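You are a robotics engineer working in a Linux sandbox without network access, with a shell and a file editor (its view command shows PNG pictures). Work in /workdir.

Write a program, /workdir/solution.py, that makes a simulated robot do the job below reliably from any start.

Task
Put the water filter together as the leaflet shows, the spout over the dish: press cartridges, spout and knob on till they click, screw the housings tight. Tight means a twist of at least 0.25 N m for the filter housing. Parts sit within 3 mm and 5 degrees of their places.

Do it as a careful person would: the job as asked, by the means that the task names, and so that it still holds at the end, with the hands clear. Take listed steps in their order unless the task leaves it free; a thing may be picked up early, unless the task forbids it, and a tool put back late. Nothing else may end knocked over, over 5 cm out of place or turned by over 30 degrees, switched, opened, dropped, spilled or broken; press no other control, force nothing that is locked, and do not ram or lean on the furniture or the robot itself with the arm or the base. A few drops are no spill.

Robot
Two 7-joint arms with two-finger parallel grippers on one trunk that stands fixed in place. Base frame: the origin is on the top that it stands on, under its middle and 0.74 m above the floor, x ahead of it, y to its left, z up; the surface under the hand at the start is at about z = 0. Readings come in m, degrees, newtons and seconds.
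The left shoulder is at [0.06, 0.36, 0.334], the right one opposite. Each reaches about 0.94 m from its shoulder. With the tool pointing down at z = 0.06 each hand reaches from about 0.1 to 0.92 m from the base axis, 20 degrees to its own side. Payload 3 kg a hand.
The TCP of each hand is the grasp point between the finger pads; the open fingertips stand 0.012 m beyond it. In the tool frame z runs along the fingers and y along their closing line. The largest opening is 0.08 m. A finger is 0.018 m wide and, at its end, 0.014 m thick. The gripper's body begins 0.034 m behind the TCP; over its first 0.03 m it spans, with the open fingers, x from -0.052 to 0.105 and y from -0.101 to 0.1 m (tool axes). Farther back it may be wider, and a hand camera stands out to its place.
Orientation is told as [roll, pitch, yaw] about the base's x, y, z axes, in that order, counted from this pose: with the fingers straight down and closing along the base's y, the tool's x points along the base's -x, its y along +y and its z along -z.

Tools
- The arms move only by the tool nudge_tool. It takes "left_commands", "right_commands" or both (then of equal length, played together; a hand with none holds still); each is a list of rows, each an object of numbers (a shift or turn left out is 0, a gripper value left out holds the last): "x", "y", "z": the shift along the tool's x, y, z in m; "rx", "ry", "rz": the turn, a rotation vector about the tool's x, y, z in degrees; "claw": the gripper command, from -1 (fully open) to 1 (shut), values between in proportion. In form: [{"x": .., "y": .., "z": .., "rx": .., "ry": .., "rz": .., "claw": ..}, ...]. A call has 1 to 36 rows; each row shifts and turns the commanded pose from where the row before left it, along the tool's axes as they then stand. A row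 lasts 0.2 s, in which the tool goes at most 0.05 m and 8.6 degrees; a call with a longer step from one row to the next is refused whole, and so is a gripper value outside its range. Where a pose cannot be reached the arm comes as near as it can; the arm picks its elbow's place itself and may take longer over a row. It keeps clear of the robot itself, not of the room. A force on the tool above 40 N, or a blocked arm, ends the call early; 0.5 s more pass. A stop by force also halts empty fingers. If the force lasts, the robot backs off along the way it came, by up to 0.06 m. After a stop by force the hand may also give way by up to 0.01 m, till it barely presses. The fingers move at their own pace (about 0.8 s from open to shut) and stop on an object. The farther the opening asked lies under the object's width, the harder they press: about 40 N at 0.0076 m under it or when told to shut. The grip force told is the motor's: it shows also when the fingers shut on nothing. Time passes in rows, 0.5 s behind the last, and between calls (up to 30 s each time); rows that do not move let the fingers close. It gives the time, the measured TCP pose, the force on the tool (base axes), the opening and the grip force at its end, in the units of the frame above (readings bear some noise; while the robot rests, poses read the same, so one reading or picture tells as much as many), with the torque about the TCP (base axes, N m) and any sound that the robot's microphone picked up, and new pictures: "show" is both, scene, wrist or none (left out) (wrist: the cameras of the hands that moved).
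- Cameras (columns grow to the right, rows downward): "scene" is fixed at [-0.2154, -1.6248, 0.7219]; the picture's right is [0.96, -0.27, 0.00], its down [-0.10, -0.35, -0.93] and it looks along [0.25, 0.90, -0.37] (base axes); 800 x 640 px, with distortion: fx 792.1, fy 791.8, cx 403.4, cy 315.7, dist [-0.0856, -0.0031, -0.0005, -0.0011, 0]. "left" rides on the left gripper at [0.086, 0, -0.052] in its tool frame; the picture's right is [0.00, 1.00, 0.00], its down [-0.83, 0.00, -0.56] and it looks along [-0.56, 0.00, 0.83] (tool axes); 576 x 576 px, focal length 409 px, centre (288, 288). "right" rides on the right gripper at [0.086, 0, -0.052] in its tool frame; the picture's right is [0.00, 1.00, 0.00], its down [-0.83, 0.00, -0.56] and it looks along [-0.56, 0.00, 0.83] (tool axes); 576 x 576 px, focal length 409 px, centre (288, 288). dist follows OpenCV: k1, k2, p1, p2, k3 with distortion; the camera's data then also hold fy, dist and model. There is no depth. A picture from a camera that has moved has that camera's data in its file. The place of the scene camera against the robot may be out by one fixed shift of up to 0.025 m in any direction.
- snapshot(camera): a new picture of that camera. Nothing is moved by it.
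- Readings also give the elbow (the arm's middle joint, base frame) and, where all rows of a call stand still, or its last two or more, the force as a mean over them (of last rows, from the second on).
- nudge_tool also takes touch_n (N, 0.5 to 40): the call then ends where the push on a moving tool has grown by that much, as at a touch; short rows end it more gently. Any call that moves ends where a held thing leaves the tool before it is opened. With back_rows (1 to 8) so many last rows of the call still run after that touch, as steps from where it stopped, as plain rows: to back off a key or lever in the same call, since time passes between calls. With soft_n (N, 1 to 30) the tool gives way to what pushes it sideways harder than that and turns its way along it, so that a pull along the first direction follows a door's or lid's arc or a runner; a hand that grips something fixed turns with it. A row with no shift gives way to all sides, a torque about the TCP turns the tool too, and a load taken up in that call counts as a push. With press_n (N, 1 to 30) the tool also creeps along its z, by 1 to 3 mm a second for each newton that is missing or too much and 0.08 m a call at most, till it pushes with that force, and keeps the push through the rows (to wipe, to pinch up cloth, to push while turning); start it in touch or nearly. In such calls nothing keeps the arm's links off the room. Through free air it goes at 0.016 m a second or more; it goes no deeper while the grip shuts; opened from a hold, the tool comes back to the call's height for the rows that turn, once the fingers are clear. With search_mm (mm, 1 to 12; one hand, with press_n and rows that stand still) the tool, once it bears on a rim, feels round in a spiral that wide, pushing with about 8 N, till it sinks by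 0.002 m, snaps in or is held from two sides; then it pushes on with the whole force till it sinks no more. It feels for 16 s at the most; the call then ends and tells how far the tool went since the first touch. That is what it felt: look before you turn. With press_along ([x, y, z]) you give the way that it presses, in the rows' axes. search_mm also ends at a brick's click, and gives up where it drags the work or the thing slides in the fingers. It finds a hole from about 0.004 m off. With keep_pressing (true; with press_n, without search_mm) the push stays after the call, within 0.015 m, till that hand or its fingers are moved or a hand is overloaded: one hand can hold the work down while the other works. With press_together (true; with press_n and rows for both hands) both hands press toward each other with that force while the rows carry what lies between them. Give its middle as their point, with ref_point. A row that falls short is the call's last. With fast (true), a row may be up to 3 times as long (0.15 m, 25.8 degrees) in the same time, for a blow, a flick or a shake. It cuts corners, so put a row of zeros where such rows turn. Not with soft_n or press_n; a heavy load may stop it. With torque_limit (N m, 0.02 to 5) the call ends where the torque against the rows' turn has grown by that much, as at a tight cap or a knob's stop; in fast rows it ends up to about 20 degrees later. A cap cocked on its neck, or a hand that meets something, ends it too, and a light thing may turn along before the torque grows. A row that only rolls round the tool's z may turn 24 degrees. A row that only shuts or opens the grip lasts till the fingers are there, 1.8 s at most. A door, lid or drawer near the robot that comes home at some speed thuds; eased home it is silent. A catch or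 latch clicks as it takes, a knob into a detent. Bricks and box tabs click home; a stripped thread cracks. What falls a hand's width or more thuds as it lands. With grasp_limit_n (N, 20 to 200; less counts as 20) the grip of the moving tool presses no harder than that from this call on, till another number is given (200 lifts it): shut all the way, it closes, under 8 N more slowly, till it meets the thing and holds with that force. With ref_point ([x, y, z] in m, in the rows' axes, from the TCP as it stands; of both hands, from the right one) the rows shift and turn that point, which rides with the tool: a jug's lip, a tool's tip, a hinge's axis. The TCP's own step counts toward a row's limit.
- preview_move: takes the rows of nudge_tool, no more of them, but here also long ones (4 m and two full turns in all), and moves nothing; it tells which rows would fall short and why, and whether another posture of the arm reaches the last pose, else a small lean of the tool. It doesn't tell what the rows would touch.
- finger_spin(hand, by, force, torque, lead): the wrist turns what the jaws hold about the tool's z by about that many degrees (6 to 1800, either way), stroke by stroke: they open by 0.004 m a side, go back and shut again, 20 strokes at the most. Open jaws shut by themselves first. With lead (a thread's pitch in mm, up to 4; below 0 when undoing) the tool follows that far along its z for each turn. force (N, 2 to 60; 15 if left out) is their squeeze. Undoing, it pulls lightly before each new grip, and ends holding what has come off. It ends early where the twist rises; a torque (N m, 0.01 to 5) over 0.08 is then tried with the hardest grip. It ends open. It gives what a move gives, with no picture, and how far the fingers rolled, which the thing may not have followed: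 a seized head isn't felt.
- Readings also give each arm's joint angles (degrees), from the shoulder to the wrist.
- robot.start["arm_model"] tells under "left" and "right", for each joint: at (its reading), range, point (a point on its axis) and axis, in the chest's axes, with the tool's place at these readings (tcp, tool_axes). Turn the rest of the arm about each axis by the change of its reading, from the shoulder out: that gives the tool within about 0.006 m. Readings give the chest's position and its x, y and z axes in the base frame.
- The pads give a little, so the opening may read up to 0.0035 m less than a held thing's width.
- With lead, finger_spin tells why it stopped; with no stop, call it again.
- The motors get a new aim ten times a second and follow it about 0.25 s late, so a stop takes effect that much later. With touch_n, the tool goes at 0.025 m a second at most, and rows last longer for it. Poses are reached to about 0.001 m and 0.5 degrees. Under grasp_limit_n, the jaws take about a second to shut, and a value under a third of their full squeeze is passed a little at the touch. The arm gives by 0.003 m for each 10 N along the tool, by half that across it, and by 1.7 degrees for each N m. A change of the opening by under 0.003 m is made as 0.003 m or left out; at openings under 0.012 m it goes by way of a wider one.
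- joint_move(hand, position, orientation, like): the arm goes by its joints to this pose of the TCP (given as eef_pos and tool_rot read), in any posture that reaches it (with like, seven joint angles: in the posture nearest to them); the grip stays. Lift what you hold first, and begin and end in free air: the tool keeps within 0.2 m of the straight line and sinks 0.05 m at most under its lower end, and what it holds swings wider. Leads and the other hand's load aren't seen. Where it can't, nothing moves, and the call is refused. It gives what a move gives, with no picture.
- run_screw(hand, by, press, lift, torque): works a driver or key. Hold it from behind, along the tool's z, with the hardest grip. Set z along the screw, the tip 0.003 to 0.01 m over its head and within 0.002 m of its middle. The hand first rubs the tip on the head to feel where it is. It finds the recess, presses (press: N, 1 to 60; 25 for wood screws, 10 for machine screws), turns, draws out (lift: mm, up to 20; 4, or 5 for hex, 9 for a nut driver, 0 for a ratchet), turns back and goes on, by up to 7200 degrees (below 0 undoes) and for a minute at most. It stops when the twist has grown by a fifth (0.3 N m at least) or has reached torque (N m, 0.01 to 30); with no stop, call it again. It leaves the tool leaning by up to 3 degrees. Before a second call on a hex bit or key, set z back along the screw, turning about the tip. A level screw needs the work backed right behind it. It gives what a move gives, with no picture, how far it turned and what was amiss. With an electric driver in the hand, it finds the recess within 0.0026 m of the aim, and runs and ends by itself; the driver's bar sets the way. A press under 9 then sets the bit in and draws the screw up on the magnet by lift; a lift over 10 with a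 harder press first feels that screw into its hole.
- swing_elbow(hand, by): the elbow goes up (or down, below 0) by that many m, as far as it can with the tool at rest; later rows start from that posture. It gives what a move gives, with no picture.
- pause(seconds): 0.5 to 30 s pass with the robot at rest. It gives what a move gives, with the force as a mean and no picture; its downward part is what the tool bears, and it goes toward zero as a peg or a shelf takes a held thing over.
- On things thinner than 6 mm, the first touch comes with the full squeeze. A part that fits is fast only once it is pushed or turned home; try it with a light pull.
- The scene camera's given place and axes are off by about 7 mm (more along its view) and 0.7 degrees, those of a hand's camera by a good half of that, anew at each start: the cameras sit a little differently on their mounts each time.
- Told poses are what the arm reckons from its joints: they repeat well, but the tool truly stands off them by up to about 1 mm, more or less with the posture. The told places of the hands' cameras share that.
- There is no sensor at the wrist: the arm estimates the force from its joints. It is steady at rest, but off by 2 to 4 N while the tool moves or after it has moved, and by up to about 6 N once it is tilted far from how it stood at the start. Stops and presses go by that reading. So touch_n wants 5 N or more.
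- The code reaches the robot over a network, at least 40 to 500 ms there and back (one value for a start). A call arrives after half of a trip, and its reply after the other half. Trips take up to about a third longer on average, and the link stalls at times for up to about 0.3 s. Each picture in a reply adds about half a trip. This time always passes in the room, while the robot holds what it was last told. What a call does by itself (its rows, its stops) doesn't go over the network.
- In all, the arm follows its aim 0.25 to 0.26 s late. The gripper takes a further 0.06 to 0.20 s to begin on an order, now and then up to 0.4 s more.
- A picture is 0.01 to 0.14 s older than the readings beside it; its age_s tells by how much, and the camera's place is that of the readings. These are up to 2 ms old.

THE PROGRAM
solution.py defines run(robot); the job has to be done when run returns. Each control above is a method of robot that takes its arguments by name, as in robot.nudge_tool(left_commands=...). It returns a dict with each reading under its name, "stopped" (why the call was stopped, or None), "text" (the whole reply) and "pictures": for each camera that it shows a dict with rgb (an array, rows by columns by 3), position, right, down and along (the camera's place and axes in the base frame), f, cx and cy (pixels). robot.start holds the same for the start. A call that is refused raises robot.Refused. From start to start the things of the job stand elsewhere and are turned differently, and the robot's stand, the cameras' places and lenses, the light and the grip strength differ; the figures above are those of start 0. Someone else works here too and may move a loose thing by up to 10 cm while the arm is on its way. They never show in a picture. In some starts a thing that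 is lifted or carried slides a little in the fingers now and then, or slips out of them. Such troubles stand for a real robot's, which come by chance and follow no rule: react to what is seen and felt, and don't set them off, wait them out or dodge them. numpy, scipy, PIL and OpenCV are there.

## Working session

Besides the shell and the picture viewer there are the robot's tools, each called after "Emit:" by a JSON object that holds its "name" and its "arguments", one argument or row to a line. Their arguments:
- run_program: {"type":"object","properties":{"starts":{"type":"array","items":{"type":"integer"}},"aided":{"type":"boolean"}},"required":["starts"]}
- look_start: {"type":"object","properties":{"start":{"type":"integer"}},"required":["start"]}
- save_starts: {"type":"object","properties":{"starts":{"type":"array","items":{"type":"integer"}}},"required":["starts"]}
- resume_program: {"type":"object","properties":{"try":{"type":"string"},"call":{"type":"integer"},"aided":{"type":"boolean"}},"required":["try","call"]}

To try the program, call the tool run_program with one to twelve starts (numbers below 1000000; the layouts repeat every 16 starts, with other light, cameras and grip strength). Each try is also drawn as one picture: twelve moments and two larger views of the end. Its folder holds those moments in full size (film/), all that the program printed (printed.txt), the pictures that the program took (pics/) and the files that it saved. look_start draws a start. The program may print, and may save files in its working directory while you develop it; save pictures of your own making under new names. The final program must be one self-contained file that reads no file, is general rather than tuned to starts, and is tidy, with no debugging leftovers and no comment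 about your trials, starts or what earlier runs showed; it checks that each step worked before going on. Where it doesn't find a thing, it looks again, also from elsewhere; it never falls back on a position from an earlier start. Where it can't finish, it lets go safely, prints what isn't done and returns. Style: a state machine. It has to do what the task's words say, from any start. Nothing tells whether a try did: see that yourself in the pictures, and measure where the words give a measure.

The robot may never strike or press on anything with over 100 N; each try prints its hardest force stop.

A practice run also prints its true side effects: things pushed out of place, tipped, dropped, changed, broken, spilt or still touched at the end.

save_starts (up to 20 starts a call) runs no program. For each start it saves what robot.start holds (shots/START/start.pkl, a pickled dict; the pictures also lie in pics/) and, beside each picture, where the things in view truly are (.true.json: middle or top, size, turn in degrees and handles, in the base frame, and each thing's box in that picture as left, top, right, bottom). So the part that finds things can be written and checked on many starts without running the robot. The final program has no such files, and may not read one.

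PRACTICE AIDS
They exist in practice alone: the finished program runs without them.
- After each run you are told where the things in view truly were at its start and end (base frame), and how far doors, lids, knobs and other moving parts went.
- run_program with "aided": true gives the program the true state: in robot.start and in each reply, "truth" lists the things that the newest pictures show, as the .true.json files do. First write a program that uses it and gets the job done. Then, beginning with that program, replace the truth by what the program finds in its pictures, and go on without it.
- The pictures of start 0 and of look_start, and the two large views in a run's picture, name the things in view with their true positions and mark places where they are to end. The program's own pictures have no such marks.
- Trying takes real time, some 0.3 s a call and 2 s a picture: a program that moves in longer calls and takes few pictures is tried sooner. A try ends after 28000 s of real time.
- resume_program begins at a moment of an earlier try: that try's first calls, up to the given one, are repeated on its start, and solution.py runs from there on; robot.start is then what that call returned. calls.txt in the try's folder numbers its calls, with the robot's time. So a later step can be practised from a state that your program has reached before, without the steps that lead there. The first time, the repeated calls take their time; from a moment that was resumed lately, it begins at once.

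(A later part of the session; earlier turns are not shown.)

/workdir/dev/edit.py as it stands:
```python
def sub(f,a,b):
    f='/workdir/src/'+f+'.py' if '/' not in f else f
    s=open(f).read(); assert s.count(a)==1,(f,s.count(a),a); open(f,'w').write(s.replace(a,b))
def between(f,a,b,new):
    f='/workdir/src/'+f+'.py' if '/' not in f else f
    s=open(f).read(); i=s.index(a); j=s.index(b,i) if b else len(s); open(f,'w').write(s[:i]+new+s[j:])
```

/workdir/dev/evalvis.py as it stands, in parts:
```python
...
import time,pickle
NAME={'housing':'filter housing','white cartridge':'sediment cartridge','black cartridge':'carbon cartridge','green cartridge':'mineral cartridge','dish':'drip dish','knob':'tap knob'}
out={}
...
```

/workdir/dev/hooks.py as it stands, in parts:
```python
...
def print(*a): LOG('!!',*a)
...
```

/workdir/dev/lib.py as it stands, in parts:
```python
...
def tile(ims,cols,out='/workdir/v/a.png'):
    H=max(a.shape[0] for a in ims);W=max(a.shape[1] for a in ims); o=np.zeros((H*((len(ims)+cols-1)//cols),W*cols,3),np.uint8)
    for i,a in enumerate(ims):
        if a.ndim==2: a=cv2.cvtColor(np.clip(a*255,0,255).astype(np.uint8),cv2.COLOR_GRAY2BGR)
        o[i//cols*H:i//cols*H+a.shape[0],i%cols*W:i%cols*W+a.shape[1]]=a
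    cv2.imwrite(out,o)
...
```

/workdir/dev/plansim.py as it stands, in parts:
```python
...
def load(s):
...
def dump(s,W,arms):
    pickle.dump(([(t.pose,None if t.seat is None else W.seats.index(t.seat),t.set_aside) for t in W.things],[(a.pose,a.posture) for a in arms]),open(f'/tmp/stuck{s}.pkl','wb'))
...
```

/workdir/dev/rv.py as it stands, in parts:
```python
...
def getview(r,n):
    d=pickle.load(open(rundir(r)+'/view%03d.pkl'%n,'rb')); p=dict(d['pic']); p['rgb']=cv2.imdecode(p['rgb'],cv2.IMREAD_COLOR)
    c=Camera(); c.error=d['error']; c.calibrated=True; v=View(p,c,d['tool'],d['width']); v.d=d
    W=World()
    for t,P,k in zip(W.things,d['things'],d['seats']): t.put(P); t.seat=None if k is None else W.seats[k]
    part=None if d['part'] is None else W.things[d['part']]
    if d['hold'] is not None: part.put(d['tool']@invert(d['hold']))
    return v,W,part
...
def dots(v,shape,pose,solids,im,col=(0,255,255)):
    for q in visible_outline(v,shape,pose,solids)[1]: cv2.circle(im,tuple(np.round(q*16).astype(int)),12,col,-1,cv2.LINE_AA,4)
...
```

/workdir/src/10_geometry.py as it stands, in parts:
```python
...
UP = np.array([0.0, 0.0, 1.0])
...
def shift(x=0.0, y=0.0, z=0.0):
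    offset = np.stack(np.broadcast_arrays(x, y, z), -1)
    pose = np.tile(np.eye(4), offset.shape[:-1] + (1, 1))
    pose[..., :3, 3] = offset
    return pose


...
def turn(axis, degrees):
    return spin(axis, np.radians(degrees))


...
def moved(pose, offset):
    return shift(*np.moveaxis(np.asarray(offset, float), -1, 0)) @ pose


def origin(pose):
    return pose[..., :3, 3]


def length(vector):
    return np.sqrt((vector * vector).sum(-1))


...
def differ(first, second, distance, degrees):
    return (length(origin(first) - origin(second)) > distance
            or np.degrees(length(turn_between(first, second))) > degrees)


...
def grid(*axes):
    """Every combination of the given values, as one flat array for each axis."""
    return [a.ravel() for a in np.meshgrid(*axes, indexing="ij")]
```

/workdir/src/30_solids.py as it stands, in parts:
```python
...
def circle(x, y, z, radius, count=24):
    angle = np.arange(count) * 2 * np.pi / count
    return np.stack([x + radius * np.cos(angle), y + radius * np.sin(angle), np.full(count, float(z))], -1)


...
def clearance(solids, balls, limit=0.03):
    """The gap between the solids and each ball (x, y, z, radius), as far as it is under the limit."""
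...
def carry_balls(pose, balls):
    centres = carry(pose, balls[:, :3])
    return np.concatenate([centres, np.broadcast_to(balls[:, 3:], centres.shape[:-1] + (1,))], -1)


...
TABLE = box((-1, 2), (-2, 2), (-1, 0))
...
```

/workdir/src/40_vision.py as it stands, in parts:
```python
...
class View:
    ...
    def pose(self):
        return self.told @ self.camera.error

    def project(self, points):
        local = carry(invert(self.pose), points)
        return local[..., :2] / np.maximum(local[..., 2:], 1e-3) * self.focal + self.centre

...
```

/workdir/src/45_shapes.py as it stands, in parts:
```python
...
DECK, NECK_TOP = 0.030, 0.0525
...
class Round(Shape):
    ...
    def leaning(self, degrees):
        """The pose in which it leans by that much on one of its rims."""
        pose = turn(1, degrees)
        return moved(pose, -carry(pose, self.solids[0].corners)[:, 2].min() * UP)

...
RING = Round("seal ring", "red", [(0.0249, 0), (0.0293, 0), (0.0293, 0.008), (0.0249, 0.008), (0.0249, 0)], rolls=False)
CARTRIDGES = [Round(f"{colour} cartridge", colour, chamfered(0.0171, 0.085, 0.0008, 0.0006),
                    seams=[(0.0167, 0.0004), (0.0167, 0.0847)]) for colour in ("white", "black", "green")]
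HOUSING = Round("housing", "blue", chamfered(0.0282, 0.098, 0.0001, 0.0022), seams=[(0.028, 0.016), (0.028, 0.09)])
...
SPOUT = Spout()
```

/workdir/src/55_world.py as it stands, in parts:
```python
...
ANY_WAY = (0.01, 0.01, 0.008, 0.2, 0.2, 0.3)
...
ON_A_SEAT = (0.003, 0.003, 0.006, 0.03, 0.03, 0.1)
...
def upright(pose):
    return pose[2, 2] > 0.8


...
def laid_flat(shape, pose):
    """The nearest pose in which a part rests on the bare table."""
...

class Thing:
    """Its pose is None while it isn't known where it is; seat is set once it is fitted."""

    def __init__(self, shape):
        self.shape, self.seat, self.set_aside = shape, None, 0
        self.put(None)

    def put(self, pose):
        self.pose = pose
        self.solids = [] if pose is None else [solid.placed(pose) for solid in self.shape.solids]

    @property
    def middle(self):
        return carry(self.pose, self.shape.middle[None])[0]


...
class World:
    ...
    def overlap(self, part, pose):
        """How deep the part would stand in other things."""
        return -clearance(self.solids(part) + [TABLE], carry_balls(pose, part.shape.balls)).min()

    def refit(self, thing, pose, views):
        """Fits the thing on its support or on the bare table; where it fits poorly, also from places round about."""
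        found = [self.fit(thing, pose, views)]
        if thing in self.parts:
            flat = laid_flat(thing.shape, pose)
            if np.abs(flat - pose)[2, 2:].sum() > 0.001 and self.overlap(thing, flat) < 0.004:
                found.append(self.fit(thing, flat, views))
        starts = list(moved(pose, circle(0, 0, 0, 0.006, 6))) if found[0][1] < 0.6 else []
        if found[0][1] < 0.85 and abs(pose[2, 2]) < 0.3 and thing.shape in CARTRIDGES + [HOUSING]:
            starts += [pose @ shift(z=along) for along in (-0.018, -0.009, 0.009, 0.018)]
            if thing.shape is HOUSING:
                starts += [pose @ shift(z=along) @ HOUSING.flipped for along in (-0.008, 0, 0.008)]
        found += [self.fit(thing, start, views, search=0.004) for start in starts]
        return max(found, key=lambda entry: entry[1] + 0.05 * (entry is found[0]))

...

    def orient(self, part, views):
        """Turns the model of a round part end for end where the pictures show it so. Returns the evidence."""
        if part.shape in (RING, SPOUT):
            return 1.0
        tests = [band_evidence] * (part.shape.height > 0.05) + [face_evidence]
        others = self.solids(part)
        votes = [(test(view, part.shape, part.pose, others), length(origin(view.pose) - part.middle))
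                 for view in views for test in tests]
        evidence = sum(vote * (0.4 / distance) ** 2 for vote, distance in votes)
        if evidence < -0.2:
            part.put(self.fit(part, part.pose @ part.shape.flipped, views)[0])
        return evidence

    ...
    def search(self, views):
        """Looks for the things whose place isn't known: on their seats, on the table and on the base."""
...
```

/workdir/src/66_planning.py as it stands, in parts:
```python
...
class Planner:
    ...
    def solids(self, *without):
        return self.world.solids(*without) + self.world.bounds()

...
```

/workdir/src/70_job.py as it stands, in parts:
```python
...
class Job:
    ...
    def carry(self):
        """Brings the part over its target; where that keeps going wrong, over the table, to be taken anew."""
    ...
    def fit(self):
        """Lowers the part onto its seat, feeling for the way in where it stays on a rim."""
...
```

View /workdir/v/a.png

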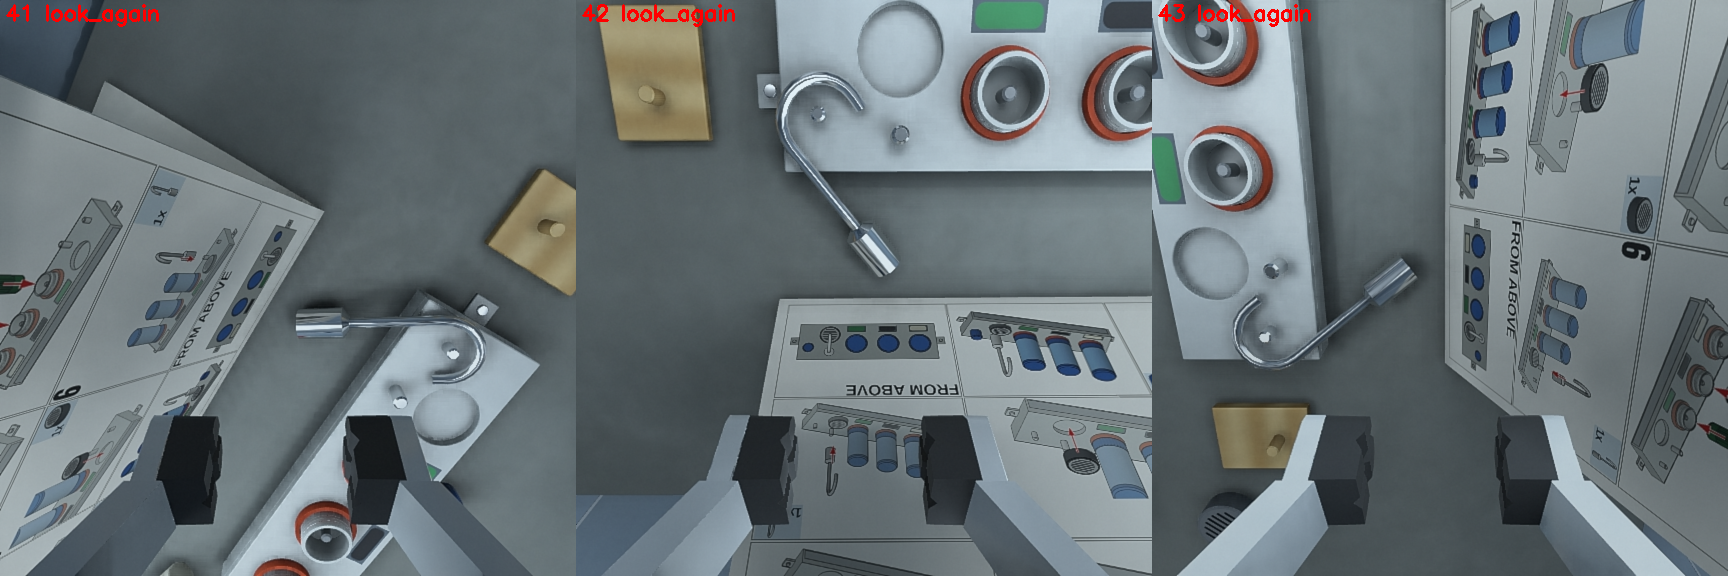

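```bash
cd /workdir; cat > /tmp/t4.py <<'E'
import sys; sys.path.insert(0,'/workdir/dev')
from rv import *
r='035_start80'; ims=[]
for n in (58,101,116,161,176):
    v,W,part=getview(r,n); sp=W.parts[-1]; print(n,sp.middle.round(3),sp.pose[:3,2].round(2),sp.pose[:3,0].round(2),'overlap %.4f'%W.overlap(sp,sp.pose))
    if n in(58,116,176):
        v2,_,_=getview(r,42); im=v2.rgb[...,::-1].copy(); dots(v2,SPOUT,sp.pose,[],im); ims.append(im)
tile(ims,3)
E
python3 /tmp/t4.py; cat src/40_vision.py src/50_finding.py
```

```text
58 [ 0.33  -0.11   0.032] [-0.01 -1.   -0.01] [-1.    0.01 -0.03] overlap 0.0114
101 [ 0.33  -0.11   0.032] [-0.01 -1.   -0.01] [-1.    0.01 -0.03] overlap 0.0114
116 [ 0.422 -0.262  0.018] [-0.7  -0.71 -0.04] [ 0.71 -0.7  -0.08] overlap 0.0170
161 [ 0.422 -0.262  0.018] [-0.7  -0.71 -0.04] [ 0.71 -0.7  -0.08] overlap 0.0170
176 [ 0.412 -0.266  0.013] [-0.76 -0.65 -0.03] [ 0.65 -0.76  0.02] overlap 0.0157
# ---------------------------------------------------------------------------
# Pictures, and fitting the outlines of known shapes to their edges.
# ---------------------------------------------------------------------------
GREY = (1 / 3, 1 / 3, 1 / 3)
RIPPLE = "ripple"


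class Camera:
    """A hand's camera; error is its true pose as seen from its told one."""

    MOUNT = make_pose([0.086, 0, -0.052], np.array([[0, 1, 0], [-0.8264, 0, -0.563], [-0.563, 0, 0.8264]]).T)

    def __init__(self):
        self.error = np.eye(4)
        self.calibrated = False


class View:
    """One picture of a hand's camera."""

    def __init__(self, picture, camera, tool, width):
        axes = np.array([picture["right"], picture["down"], picture["along"]]).T
        self.told = make_pose(picture["position"], Rotation.from_matrix(axes).as_matrix())
        self.camera, self.tool = camera, tool
        self.focal, self.centre = picture["f"], np.array([picture["cx"], picture["cy"]]) - 0.5
        self.rgb = np.asarray(picture["rgb"], np.uint8)
        self.size = np.array(self.rgb.shape[1::-1])
        self.fingers = [finger.placed(tool) for finger in fingers(width)]
        self.channels, self.masks = {}, {}

    @property
    def pose(self):
        return self.told @ self.camera.error

    def project(self, points):
        local = carry(invert(self.pose), points)
        return local[..., :2] / np.maximum(local[..., 2:], 1e-3) * self.focal + self.centre

    def shows(self, points, solids):
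        """Which points lie in the picture with nothing in front of them."""
        pixels, eye = self.project(points), origin(self.pose)
        shown = ((pixels > 3) & (pixels < self.size - 4)).all(-1)
        low, high = np.vstack([points, eye]).min(0), np.vstack([points, eye]).max(0)
        for solid in solids:
            if (solid.low < high).all() and (solid.high > low).all():
                shown &= ~solid.hides(eye, points)
        return shown & (sample(self.finger_mask, pixels) < 0.5)

    def paint(self, solids, margin=0):
        """A mask of the pixels that the solids cover."""
        mask = np.zeros(self.rgb.shape[:2], np.uint8)
        for solid in solids:
            if (carry(invert(self.pose), solid.corners)[:, 2] > 0.005).any():
                corners = np.clip(self.project(solid.corners), -3e4, 3e4)
                cv2.fillConvexPoly(mask, cv2.convexHull(np.round(corners).astype(np.int32)), 1)
        return cv2.dilate(mask, np.ones((2 * margin + 1,) * 2, np.uint8))

    @property
    def finger_mask(self):
        margin = 15 if self.camera.calibrated else 35
        if margin not in self.masks:
            self.masks[margin] = self.paint(self.fingers, margin)
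        return self.masks[margin]

    @cached_property
    def balanced(self):
        """The picture with the colour cast taken out, judged by its nearly grey pixels."""
        rgb = self.rgb.astype(np.float32)
        pixels = rgb[::6, ::6].reshape(-1, 3) + 1
        grey = pixels[(pixels.min(1) > 0.72 * pixels.max(1)) & (pixels.max(1) < 245) & (pixels.min(1) > 25)]
        cast = np.median(grey / grey.mean(1, keepdims=True), 0) if len(grey) > 50 else np.ones(3)
        return cv2.GaussianBlur(rgb / cast.astype(np.float32), (0, 0), 0.7)

    def channel(self, mix):
        if mix not in self.channels:
            self.channels[mix] = self.ripple() if mix is RIPPLE else self.balanced @ np.float32(mix)
        return self.channels[mix]

    def ripple(self):
        """From 0 on plain ground to 100 where the brightness changes within a few millimetres."""
        grey, scale = np.log(self.channel(GREY) + 15), self.focal / max(origin(self.pose)[2], 0.2)
        change = np.abs(grey - cv2.GaussianBlur(grey, (0, 0), 0.0018 * scale))
        return 100 * ramp(cv2.GaussianBlur(change, (0, 0), 0.0012 * scale), 0.015, 0.06)


def ramp(value, low, high):
    return np.clip((value - low) / (high - low), 0, 1)


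def sample(image, pixels):
    return map_coordinates(image, [pixels[..., 1], pixels[..., 0]], order=1, mode="nearest", output=np.float32)


def trace(corners, spacing, closed=True):
    """Points and directions along a polygon."""
    corners = np.asarray(corners, float)
    corners = np.vstack([corners, corners[:1]]) if closed else corners
    sides = np.diff(corners, axis=0)
    ends = np.concatenate([[0], np.cumsum(length(sides))])
    count = max(4, round(ends[-1] / spacing))
    marks = (np.arange(count) + 0.5) * ends[-1] / count
    index = np.searchsorted(ends, marks) - 1
    return corners[index] + unit(sides)[index] * (marks - ends[index])[:, None], unit(sides)[index]


def joined(traces):
    return tuple(np.vstack(column) for column in zip(*traces))


@dataclass
class Edges:
    """Where the edges of a picture lie against the expected outline."""
    points: np.ndarray
    pulls: np.ndarray
    offsets: np.ndarray
    found: np.ndarray

    def rows(self, frame):
        """How the offsets depend on a small motion of the points, given in the frame's axes."""
        pulls = self.pulls @ frame[:3, :3]
        return np.hstack([pulls, np.cross(carry(invert(frame), self.points), pulls)])

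    def weights(self, reach):
        return self.found / (1 + (self.offsets / max(0.6, reach / 4)) ** 2)


def visible_outline(view, shape, pose, solids):
    """The shape's edge points in view, their pixels, their outward normals in the picture, and which are creases."""
    eye = carry(invert(pose), origin(view.pose)[None])[0]
    outline = shape.outline(eye)
    points, directions = joined([outline] + shape.creases(eye))
    points, directions = carry(pose, points), directions @ pose[:3, :3].T
    shown = np.flatnonzero(view.shows(points, solids))
    points, directions = points[shown], directions[shown]
    pixels = view.project(points)
    normals = unit(view.project(points + 1e-4 * directions) - pixels)[:, ::-1] * [1, -1]
    return points, pixels, normals, shown >= len(outline[0])


def best_slip(view, shape, pose, reach):
    """The shift of the picture that lays the most edges on the shape's outline."""
    _, pixels, normals, _ = visible_outline(view, shape, pose, [])
    smooth = cv2.GaussianBlur(view.channel(GREY), (0, 0), 1.0)
    slopes = np.pad(np.stack(np.gradient(smooth)[::-1], -1), [(reach, reach), (reach, reach), (0, 0)])
    votes = np.zeros((2 * reach + 1,) * 2)
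    for (column, row), normal in zip(np.round(pixels).astype(int), normals):
        votes += np.minimum(np.abs(slopes[row:row + len(votes), column:column + len(votes)] @ normal), 12)
    return np.array(np.unravel_index(votes.argmax(), votes.shape))[::-1] - reach


def falls(image, across, along):
    """How the image falls over 2 pixels, along each row of spots across an edge."""
    profiles = sum(sample(image, across + side * along[:, None]) for side in (-1.5, 0, 1.5)) / 3
    return profiles[:, :-4] - profiles[:, 4:]


def outermost(fall, strongest, contrast):
    """The last clear peak in each row: on a mirroring thing, the stronger ones may be reflections."""
    peaks = (fall > 1.5 * contrast) & (fall > 0.15 * fall.max(1, keepdims=True))
    peaks[:, 1:] &= fall[:, 1:] >= fall[:, :-1]
    return np.where(peaks.any(1), fall.shape[1] - 1 - peaks[:, ::-1].argmax(1), strongest)


def find_edges(view, shape, pose, solids, reach, slip=(0, 0)):
    """Searches across the shape's outline, up to reach pixels to either side."""
    points, pixels, normals, creased = visible_outline(view, shape, pose, solids)
    steps = np.arange(-reach - 1.5, reach + 1.6, 0.5)
    along = normals[:, ::-1] * [1, -1]
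    across = pixels[:, None] + slip + normals[:, None] * steps[:, None]
    fall, steps = falls(view.channel(shape.mix), across, along), steps[2:-2]
    fall = fall if shape.signed else np.abs(fall)
    if creased.any():
        grey_fall = falls(view.channel(GREY), across[creased], along[creased])
        fall[creased] = np.maximum(np.abs(fall[creased]), np.abs(grey_fall))
    best = (fall * (1 - 0.4 * (steps / steps[-1]) ** 2)).argmax(1)
    if shape.shiny:
        best = outermost(fall, best, shape.contrast)
    peak = fall[np.arange(len(best)), best]
    shares = np.maximum(fall - 0.7 * peak[:, None], 0) * (np.abs(steps - steps[best, None]) < 1.6)
    offsets = (shares * steps).sum(1) / (shares.sum(1) + 1e-9) + normals @ slip
    found = np.clip(peak / shape.contrast - 0.5, 0, 1) * (best > 0) * (best < len(steps) - 1)
    pulls = np.stack([((view.project(points + 1e-5 * axis) - pixels) * normals).sum(1) / 1e-5
                      for axis in np.eye(3)], -1)
    return Edges(points, pulls, offsets, found)


def fit(shape, pose, views, solids, freedom, frame=None, search=0.006):
    """Moves the shape onto its edges in the views.

    Freedom tells how far it may shift (m) and turn (rad) along the axes of the frame.
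    Returns the pose and the share of the outline in view that is borne out by edges.
    """
    frame = shift(*carry(pose, shape.middle[None])[0]) if frame is None else frame
    motion, stiffness = np.zeros(6), np.diag(1 / np.square(freedom))
    for share in (1, 0.7, 0.5, 0.3, 0.2, 0.1, 0.1):
        now = frame @ small_motion(motion) @ invert(frame) @ pose
        matrix, pull, borne, total = stiffness.copy(), -stiffness @ motion, 0, 0
        for view in views:
            scale = view.focal / length(origin(now) - origin(view.pose))
            reach = max(2.0, max(share * search, 1.5 * shape.tolerance) * scale)
            edges = find_edges(view, shape, now, solids, reach)
            rows, weights = edges.rows(frame), edges.weights(reach) / 4
            matrix += rows.T @ (rows * weights[:, None])
            pull += rows.T @ (edges.offsets * weights)
            borne += (edges.found * (np.abs(edges.offsets) < max(1.2, shape.tolerance * scale))).sum()
            total += len(edges.points)
        motion += np.linalg.solve(matrix, pull)
    return frame @ small_motion(motion) @ invert(frame) @ pose, borne / max(total, 20)
# ---------------------------------------------------------------------------
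# Finding things.
# ---------------------------------------------------------------------------
def brightness(view, hidden):
    """How much brighter each pixel is than the table round it, as a logarithm."""
    grey = view.channel(GREY)
    table = np.where(hidden, np.median(grey[~hidden]) if not hidden.all() else 128, grey)
    small = cv2.resize(np.clip(table, 0, 255).astype(np.uint8), None, fx=0.125, fy=0.125, interpolation=cv2.INTER_AREA)
    window = 2 * int(np.clip(0.012 * view.focal / origin(view.pose)[2], 8, 30)) + 1
    around = cv2.medianBlur(np.pad(small, window, "reflect"), window)[window:-window, window:-window]
    return np.log((grey + 8) / (cv2.resize(around.astype(np.float32), grey.shape[::-1]) + 8))


def cue_map(view, cue, hidden):
    """How much each pixel looks like a thing of the given look, from 0 to 1."""
    red, green, blue = np.moveaxis(view.balanced / (view.channel(GREY)[..., None] + 10), -1, 0)
    tint = np.maximum(np.maximum(red, green), blue) - np.minimum(np.minimum(red, green), blue)
    if cue == "red":
        return ramp(red - np.maximum(green, blue), 0.3, 0.6)
    if cue == "green":
        return ramp(green - np.maximum(red, blue), 0.12, 0.3)
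    if cue == "blue":
        return ramp(blue - red, 0.25, 0.45) * ramp(blue - green, 0.05, 0.15)
    if cue == "wood":
        return ramp(green - blue, 0.12, 0.25) * ramp(red - green, 0.6, 0.45) * ramp(red - green, 0, 0.1)
    plain = ramp(tint, 0.4, 0.25)
    if cue == "white":
        return ramp(brightness(view, hidden), 0.15, 0.35) * plain
    if cue == "black":
        return ramp(brightness(view, hidden), -0.2, -0.5) * plain
    return view.channel(RIPPLE) / 100 * plain


class Search:
    """Looks for shapes over a part of the table, leaving out the pixels of solids that are known."""

    def __init__(self, views, solids, low, high, cell=0.003):
        self.views, self.cell = views, cell
        self.xs, self.ys = (np.arange(a, b, cell, dtype=np.float32) for a, b in zip(low, high))
        self.hidden = [(view.paint(solids, 3) | view.finger_mask) > 0 for view in views]
        self.cues, self.layers = {}, {}

    def cue(self, name):
        if name not in self.cues:
            self.cues[name] = [cue_map(view, name, hidden).astype(np.float32)
                               for view, hidden in zip(self.views, self.hidden)]
        return self.cues[name]

    def layer(self, name, height):
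        """A map of the level plane at that height: how well the views agree that the look is there."""
        if (name, height) not in self.layers:
            total = 0
            plane = np.array([[0, self.cell, self.xs[0]], [self.cell, 0, self.ys[0]], [0, 0, height], [0, 0, 1]])
            for view, image, hidden in zip(self.views, self.cue(name), self.hidden):
                lens = np.array([[view.focal, 0, view.centre[0]], [0, view.focal, view.centre[1]], [0, 0, 1]])
                warp = lens @ invert(view.pose)[:3] @ plane
                pair = cv2.warpPerspective(np.dstack([image * ~hidden, ~hidden]), warp, (len(self.ys), len(self.xs)),
                                           flags=cv2.INTER_LINEAR | cv2.WARP_INVERSE_MAP)
                rows, columns = np.indices(pair.shape[:2])
                depth = warp[2, 0] * columns + warp[2, 1] * rows + warp[2, 2]
                total = total + pair * (depth > 0.03)[..., None]
            self.layers[name, height] = np.pad(total[..., 0] / (total[..., 1] + 0.1), self.border)
        return self.layers[name, height]

    @property
    def border(self):
        return int(0.36 / self.cell)

    def guesses(self, shape, lie, headings, count):
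        """The best places for the shape lying this way, as (score, pose)."""
        inside, outside = shape.probes(lie)
        weights = np.repeat(np.float32([1 / len(inside), -1 / len(outside)]), [len(inside), len(outside)])
        points = np.vstack([inside, outside])
        layers = [self.layer(shape.cue, round(z / 0.008) * 0.008) for z in points[:, 2]]
        best = np.full((len(self.xs), len(self.ys)), -1, np.float32)
        best_heading = np.zeros_like(best)
        for heading in headings:
            score = np.zeros_like(best)
            cells = np.round(carry(turn(2, heading), points)[:, :2] / self.cell).astype(int) + self.border
            for layer, (i, j), weight in zip(layers, cells, weights):
                score += weight * layer[i:i + len(self.xs), j:j + len(self.ys)]
            best_heading[score > best] = heading
            best = np.maximum(best, score)
        found = []
        for _ in range(count):
            i, j = np.unravel_index(best.argmax(), best.shape)
            pose = shift(float(self.xs[i]), float(self.ys[j])) @ turn(2, best_heading[i, j]) @ lie
            found.append((float(best[i, j]), pose))
            cv2.circle(best, (int(j), int(i)), int(0.025 / self.cell), -1, -1)
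        return found


def calibrate(views, base, solids):
    """Fits the base's pose and the cameras' errors to the base's edges. Returns the pose and the share borne out."""
    cameras = list({view.camera: None for view in views})
    rough = not all(camera.calibrated for camera in cameras)
    freedom = np.array([0.1, 0.1, 1e-5, 1e-5, 1e-5, 0.3] + ([0.005] * 3 + [0.01] * 3) * len(cameras))
    motion, start = np.zeros(len(freedom)), base
    for k, camera in enumerate(cameras, 1):
        motion[6 * k:6 * k + 6] = [*origin(camera.error), *turn_between(np.eye(4), camera.error)]
    for reach in (40, 40, 12, 5, 3, 2, 2) if rough else (10, 6, 4, 3, 2, 2):
        matrix = np.diag(1 / freedom ** 2)
        pull, borne, total = -matrix @ motion, 0, 0
        blockers = solids + [solid.placed(base) for solid in BASE.solids]
        for view in views:
            slip = best_slip(view, BASE, base, reach) if reach > 10 else np.zeros(2)
            edges = find_edges(view, BASE, base, blockers, 4 if reach > 10 else reach, slip)
            if len(edges.points) < (110 if reach > 10 else 40):
                continue
            k = cameras.index(view.camera) + 1
            rows = np.zeros((len(edges.points), len(motion)))
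            rows[:, :6], rows[:, 6 * k:6 * k + 6] = edges.rows(base), -edges.rows(view.pose)
            weights = edges.weights(reach) / (4 if reach <= 10 else 100)
            matrix += rows.T @ (rows * weights[:, None])
            pull += rows.T @ (edges.offsets * weights)
            borne, total = borne + (edges.found * (np.abs(edges.offsets) < 1.2)).sum(), total + len(edges.points)
        motion += np.linalg.solve(matrix, pull)
        base = start @ small_motion(motion[:6])
        for k, camera in enumerate(cameras, 1):
            camera.error = small_motion(motion[6 * k:6 * k + 6])
    for camera in cameras:
        camera.calibrated = True
    return base, borne / max(total, 100)
```

View /workdir/v/a.png

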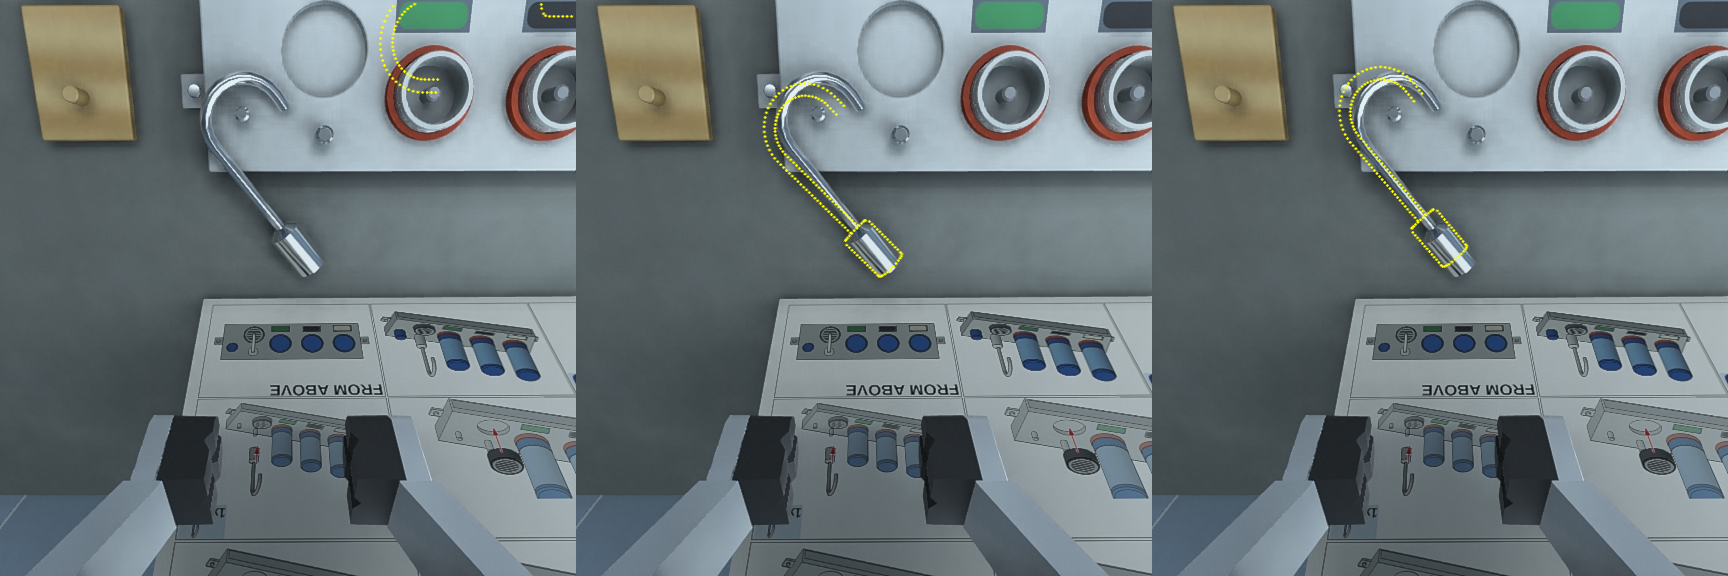

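```bash
cd /workdir; cat src/10_geometry.py | sed -n 1,96p | grep -A3 "^def " | grep -v '^--' | grep "def \|\"\"\"" ; cat > dev/drops.py <<'E'
# all look-again episodes of the recorded runs: (run, part index, view numbers)
import sys; sys.path.insert(0,'/workdir/dev')
from rv import *
def episodes(pattern):
    out=[]
    for d in sorted(glob.glob('/workdir/runs/'+pattern)):
        r=d.split('/')[-1]; cur=None
        for f in sorted(glob.glob(d+'/view*.pkl')):
            n=int(f[-7:-4]); D=pickle.load(open(f,'rb'))
            if D['state']=='look_again':
                miss=[i for i,p in enumerate(D['things']) if p is None]
                if cur and cur[2][-1]==n-1 and len(cur[2])<3: cur[2].append(n)
                else: cur=[r,miss,[n]]; out.append(cur)
    return out
if __name__=='__main__':
    E=episodes('03[0-9]*'); pickle.dump(E,open('/workdir/dev/episodes.pkl','wb'))
    import collections; W=World()
    print(len(E),collections.Counter(tuple(W.things[i].shape.name for i in e[1]) for e in E))
E
python3 dev/drops.py; python3 - <<'E'
import pickle
D=pickle.load(open('/workdir/runs/035_start80/view042.pkl','rb')); print([t for t in D['truth'] if 'spout'==t['name']])
E
```

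```text
def shift(x=0.0, y=0.0, z=0.0):
def spin(axis, angle):
    """A turn about the x, y or z axis (0, 1, 2), in radians."""
def turn(axis, degrees):
def make_pose(place, rotation):
def small_motion(six):
    """The pose that shifts by the first three numbers and turns by the last three."""
def invert(pose):
def carry(pose, points):
def moved(pose, offset):
def origin(pose):
def length(vector):
def unit(vector):
def wrap(angle):
def turn_between(start, end):
    """The rotation vector from one pose to the other, in the axes of the first."""
def differ(first, second, distance, degrees):
def line(start, end, step=0.03, degrees=7.0):
    """Evenly spaced poses on the straight way, without the start."""
def polyline(corners, step=0.03, degrees=7.0):
def grid(*axes):
    """Every combination of the given values, as one flat array for each axis."""
131 Counter({('housing',): 60, ('white cartridge',): 20, ('green cartridge',): 17, ('spout',): 11, ('seal ring',): 9, ('black cartridge',): 8, ('dish',): 4, ('knob',): 2})
[{'name': 'spout', 'centre': [0.421, -0.254, 0.028], 'size': [0.026, 0.073, 0.15], 'yaw': -129.0, 'tilt': 77, 'foot_top_z': [-0.003, 0.06]}]
```

```bash
cd /workdir; cat > /tmp/e.py <<'E'
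import sys; sys.path.insert(0,'/workdir/dev')
from edit import sub,between
f='55_world'
between(f,'    def refit(self, thing, pose, views):','    def orient(self, part, views):','''    def rested(self, part, pose):
        """The pose, leaning from this one, in which the part lies lowest on what is under it."""
        middle = carry(pose, part.shape.middle[None])[0]
        roll, pitch, height = grid(np.arange(-42, 43, 6), np.arange(-42, 43, 6), np.arange(0.004, 0.07, 0.002))
        poses = moved(turn(0, roll) @ turn(1, pitch) @ moved(pose, -middle), middle * [1, 1, 0] + height[:, None] * UP)
        depths = -clearance(self.solids(part) + [TABLE], carry_balls(poses, part.shape.balls), 0.0).min(-1)
        return poses[np.argmin(height + 5 * depths + 5e-5 * np.hypot(roll, pitch))]

    def refit(self, thing, pose, views):
        """Fits the thing on its support or on the bare table; where it fits poorly, also from places round about."""
        found = [self.fit(thing, pose, views)]
        if thing in self.parts:
            flat = laid_flat(thing.shape, pose)
            if np.abs(flat - pose)[2, 2:].sum() > 0.001 and self.overlap(thing, flat) < 0.004:
                found.append(self.fit(thing, flat, views))
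        starts = list(moved(pose, circle(0, 0, 0, 0.006, 6))) if found[0][1] < 0.6 else []
        if found[0][1] < 0.85 and abs(pose[2, 2]) < 0.3 and thing.shape in CARTRIDGES + [HOUSING]:
            starts += [pose @ shift(z=along) for along in (-0.018, -0.009, 0.009, 0.018)]
            if thing.shape is HOUSING:
                starts += [pose @ shift(z=along) @ HOUSING.flipped for along in (-0.008, 0, 0.008)]
        if thing.shape is SPOUT:
            starts += other_hooks(found[0][0])
        found += [self.fit(thing, start, views, search=0.004) for start in starts]
        return max(found, key=lambda entry: entry[1] + 0.05 * (entry is found[0]))

    def settle(self, thing, pose, views):
        """Fits the thing flat on its support; where it can't lie so, or hardly looks so, also raised and leaning."""
        flat, support = self.refit(thing, pose, views)
        room = thing not in self.parts or self.overlap(thing, flat) < 0.004
        if room and (support > (0.8 if thing.shape is RING else 0.5) or thing not in self.parts):
            return flat, support
        starts = [moved(flat, rise * UP) for rise in (0, 0.006)]
        if thing.shape is RING:
            starts += [moved(turn(2, heading) @ RING.leaning(25), origin(pose)) for heading in range(0, 360, 45)]
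            starts.append(moved(pose, (NECK_TOP - DECK) * UP))
        found = [self.fit(thing, start, views, ANY_WAY) for start in starts]
        for start in [pose, flat, *moved(pose, circle(0, 0, 0, 0.008, 6))]:
            found.append(self.fit(thing, self.rested(thing, start), views, ANY_WAY))
        free, _ = max(found, key=lambda entry: entry[1])
        found += [self.fit(thing, start, views, ANY_WAY) for start in (free, self.rested(thing, free))]
        free, better = max(found, key=lambda entry: entry[1] - 20 * max(self.overlap(thing, entry[0]) - 0.004, 0))
        sunk = max(0, -clearance([TABLE], carry_balls(free, thing.shape.balls)).min())
        return (moved(free, sunk * UP), better) if not room or better > support + 0.15 else (flat, support)

    def sits(self, part, views):
        """Whether the pictures show a fitted part on its seat."""
        starts = [part.pose] + (other_hooks(part.pose) if part.shape is SPOUT else [])
        found = [self.fit(part, start, views, ON_A_SEAT) for start in starts]
        pose, support = max(found, key=lambda entry: entry[1] + 0.05 * (entry is found[0]))
        return support > 0.3 and not differ(pose, part.pose, 0.003, 4.5)

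''')
sub(f,'''class Thing:
''','''def other_hooks(pose):
    """The poses that a spout with its stem in the same place may have as well."""
    return list(pose @ turn(2, np.arange(15, 360, 15) if upright(pose) else np.array([180])))


class Thing:
''')
E
cp -r src /tmp/src_old; python3 /tmp/e.py
cat > dev/ep.py <<'E'
# ep.py [filter] : replays look-again episodes through World.search and compares with the truth
import sys; sys.path.insert(0,'/workdir/dev')
from rv import *
import time
NAMES={'white cartridge':'sediment cartridge','black cartridge':'carbon cartridge','green cartridge':'mineral cartridge','housing':'filter housing','dish':'drip dish','knob':'tap knob'}
def replay(r,miss,ns):
    V=[getview(r,n) for n in ns]; W=V[0][1]; views=[v[0] for v in V]
    cams={}
    t=time.time(); W.search(views); out=[]
    for i in miss:
        th=W.things[i]; name=NAMES.get(th.shape.name,th.shape.name)
        T={tuple(x['centre']):x for v in views for x in (v.d['truth'] or []) if x['name']==name}.values()
        others=[o.middle for o in W.things if o is not th and o.shape is th.shape and o.pose is not None]
        T=[x for x in T if all(length(np.array(x['centre'])-m)>0.012 for m in others)]
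        if th.pose is None: out.append((th.shape.name,'NONE' if T else 'unseen',0,T[:1],None)); continue
        if not T: out.append((th.shape.name,'GHOST',0,[],th.pose)); continue
        x=min(T,key=lambda x: length(np.array(x['centre'])-th.middle)); e=length(np.array(x['centre'])-th.middle)
        tilt=math.degrees(math.acos(np.clip(th.pose[2,2],-1,1))); dt=abs(tilt-x.get('tilt',0))
        out.append((th.shape.name,'ok' if e<0.005 and dt<10 else 'OFF','%.0fmm tilt %.0f sup %.2f ov %.0f'%(e*1000,tilt,W.fit(th,th.pose,views,search=0.002)[1],1000*W.overlap(th,th.pose)),[x],th.pose))
    return W,views,out,time.time()-t
if __name__=='__main__':
    E=pickle.load(open('/workdir/dev/episodes.pkl','rb')); W0=World(); k,m=map(int,sys.argv[1].split('/')); flt=sys.argv[2] if len(sys.argv)>2 else ''
    E=[e for e in E if flt in e[0]+' '+' '.join(W0.things[i].shape.name for i in e[1])]
    for e in E[k::m]:
        W,views,out,dt=replay(*e)
        for name,verdict,info,T,pose in out: print(verdict,e[0],e[2][0],name,info,[(x['centre'],x.get('tilt',0)) for x in T],'%.0fs'%dt,flush=True)
E
cat > dev/ep.sh <<'E'
cd /workdir; (OMP_NUM_THREADS=1 python3 dev/ep.py 0/2 "$1" > /tmp/ep0.txt 2>&1 & OMP_NUM_THREADS=1 python3 dev/ep.py 1/2 "$1" > /tmp/ep1.txt 2>&1; wait)
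cat /tmp/ep0.txt /tmp/ep1.txt | sort > /tmp/ep.txt; grep -v "^ok\|^unseen" /tmp/ep.txt | cut -c1-150; cut -d' ' -f1 /tmp/ep.txt | uniq -c
E
time bash dev/ep.sh spout; cat /tmp/ep.txt | grep "^ok"
```

```text
NONE 035_start80 41 spout 0 [([0.421, -0.254, 0.028], 77)] 16s
OFF 035_start81 103 spout 6mm tilt 94 sup 0.50 ov 2 [([0.559, -0.477, 0.01], 94)] 9s
OFF 035_start91 96 spout 209mm tilt 94 sup 0.43 ov 8 [([0.219, -0.09, 0.01], 94)] 10s
      1 NONE
      2 OFF
      8 ok
ok 031_start36 89 spout 2mm tilt 94 sup 0.55 ov 2 [([0.119, -0.206, 0.009], 94)] 2s
ok 033_start52 89 spout 2mm tilt 94 sup 0.50 ov 2 [([0.071, -0.201, 0.009], 94)] 2s
ok 033_start52 93 spout 1mm tilt 94 sup 0.55 ov 2 [([0.118, -0.205, 0.009], 94)] 2s
ok 033_start54 32 spout 2mm tilt 94 sup 0.59 ov 2 [([0.594, -0.433, 0.01], 94)] 1s
ok 033_start57 31 spout 2mm tilt 94 sup 0.56 ov 2 [([0.591, -0.388, 0.01], 94)] 7s
ok 033_start68 79 spout 2mm tilt 94 sup 0.57 ov 2 [([0.119, -0.204, 0.01], 94)] 2s
ok 033_start74 103 spout 0mm tilt 0 sup 0.64 ov 0 [([0.204, 0.029, 0.075], 0)] 5s
ok 035_start84 79 spout 2mm tilt 94 sup 0.60 ov 2 [([0.119, -0.205, 0.01], 94)] 2s
real	0m35.023s
user	0m56.674s
sys	0m1.344s
```

```bash
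cd /workdir; cat > /tmp/t5.py <<'E'
import sys; sys.path.insert(0,'/workdir/dev')
from ep import *
E=pickle.load(open('/workdir/dev/episodes.pkl','rb')); ims=[]
for a in sys.argv[1:]:
    r,n=a.split(':'); e=[e for e in E if e[0]==r and e[2][0]==int(n)][0]
    W,views,out,_=replay(*e)
    for v in views:
        im=v.rgb[...,::-1].copy()
        for o,i in zip(out,e[1]):
            if o[4] is not None: dots(v,W.things[i].shape,o[4],[],im)
            for x in o[3]: cv2.circle(im,tuple(v.project(np.array([x['centre']]))[0].round().astype(int).clip(-999,9999)),5,(255,0,255),2)
        cv2.putText(im,a,(5,20),0,0.6,(0,0,255),2); ims.append(im)
    ims+=[np.zeros_like(ims[0])]*(-len(ims)%3)
tile(ims,3)
E
cp /tmp/t5.py dev/epv.py; python3 dev/epv.py 035_start91:96 035_start81:103
```

```text
(no output)
```

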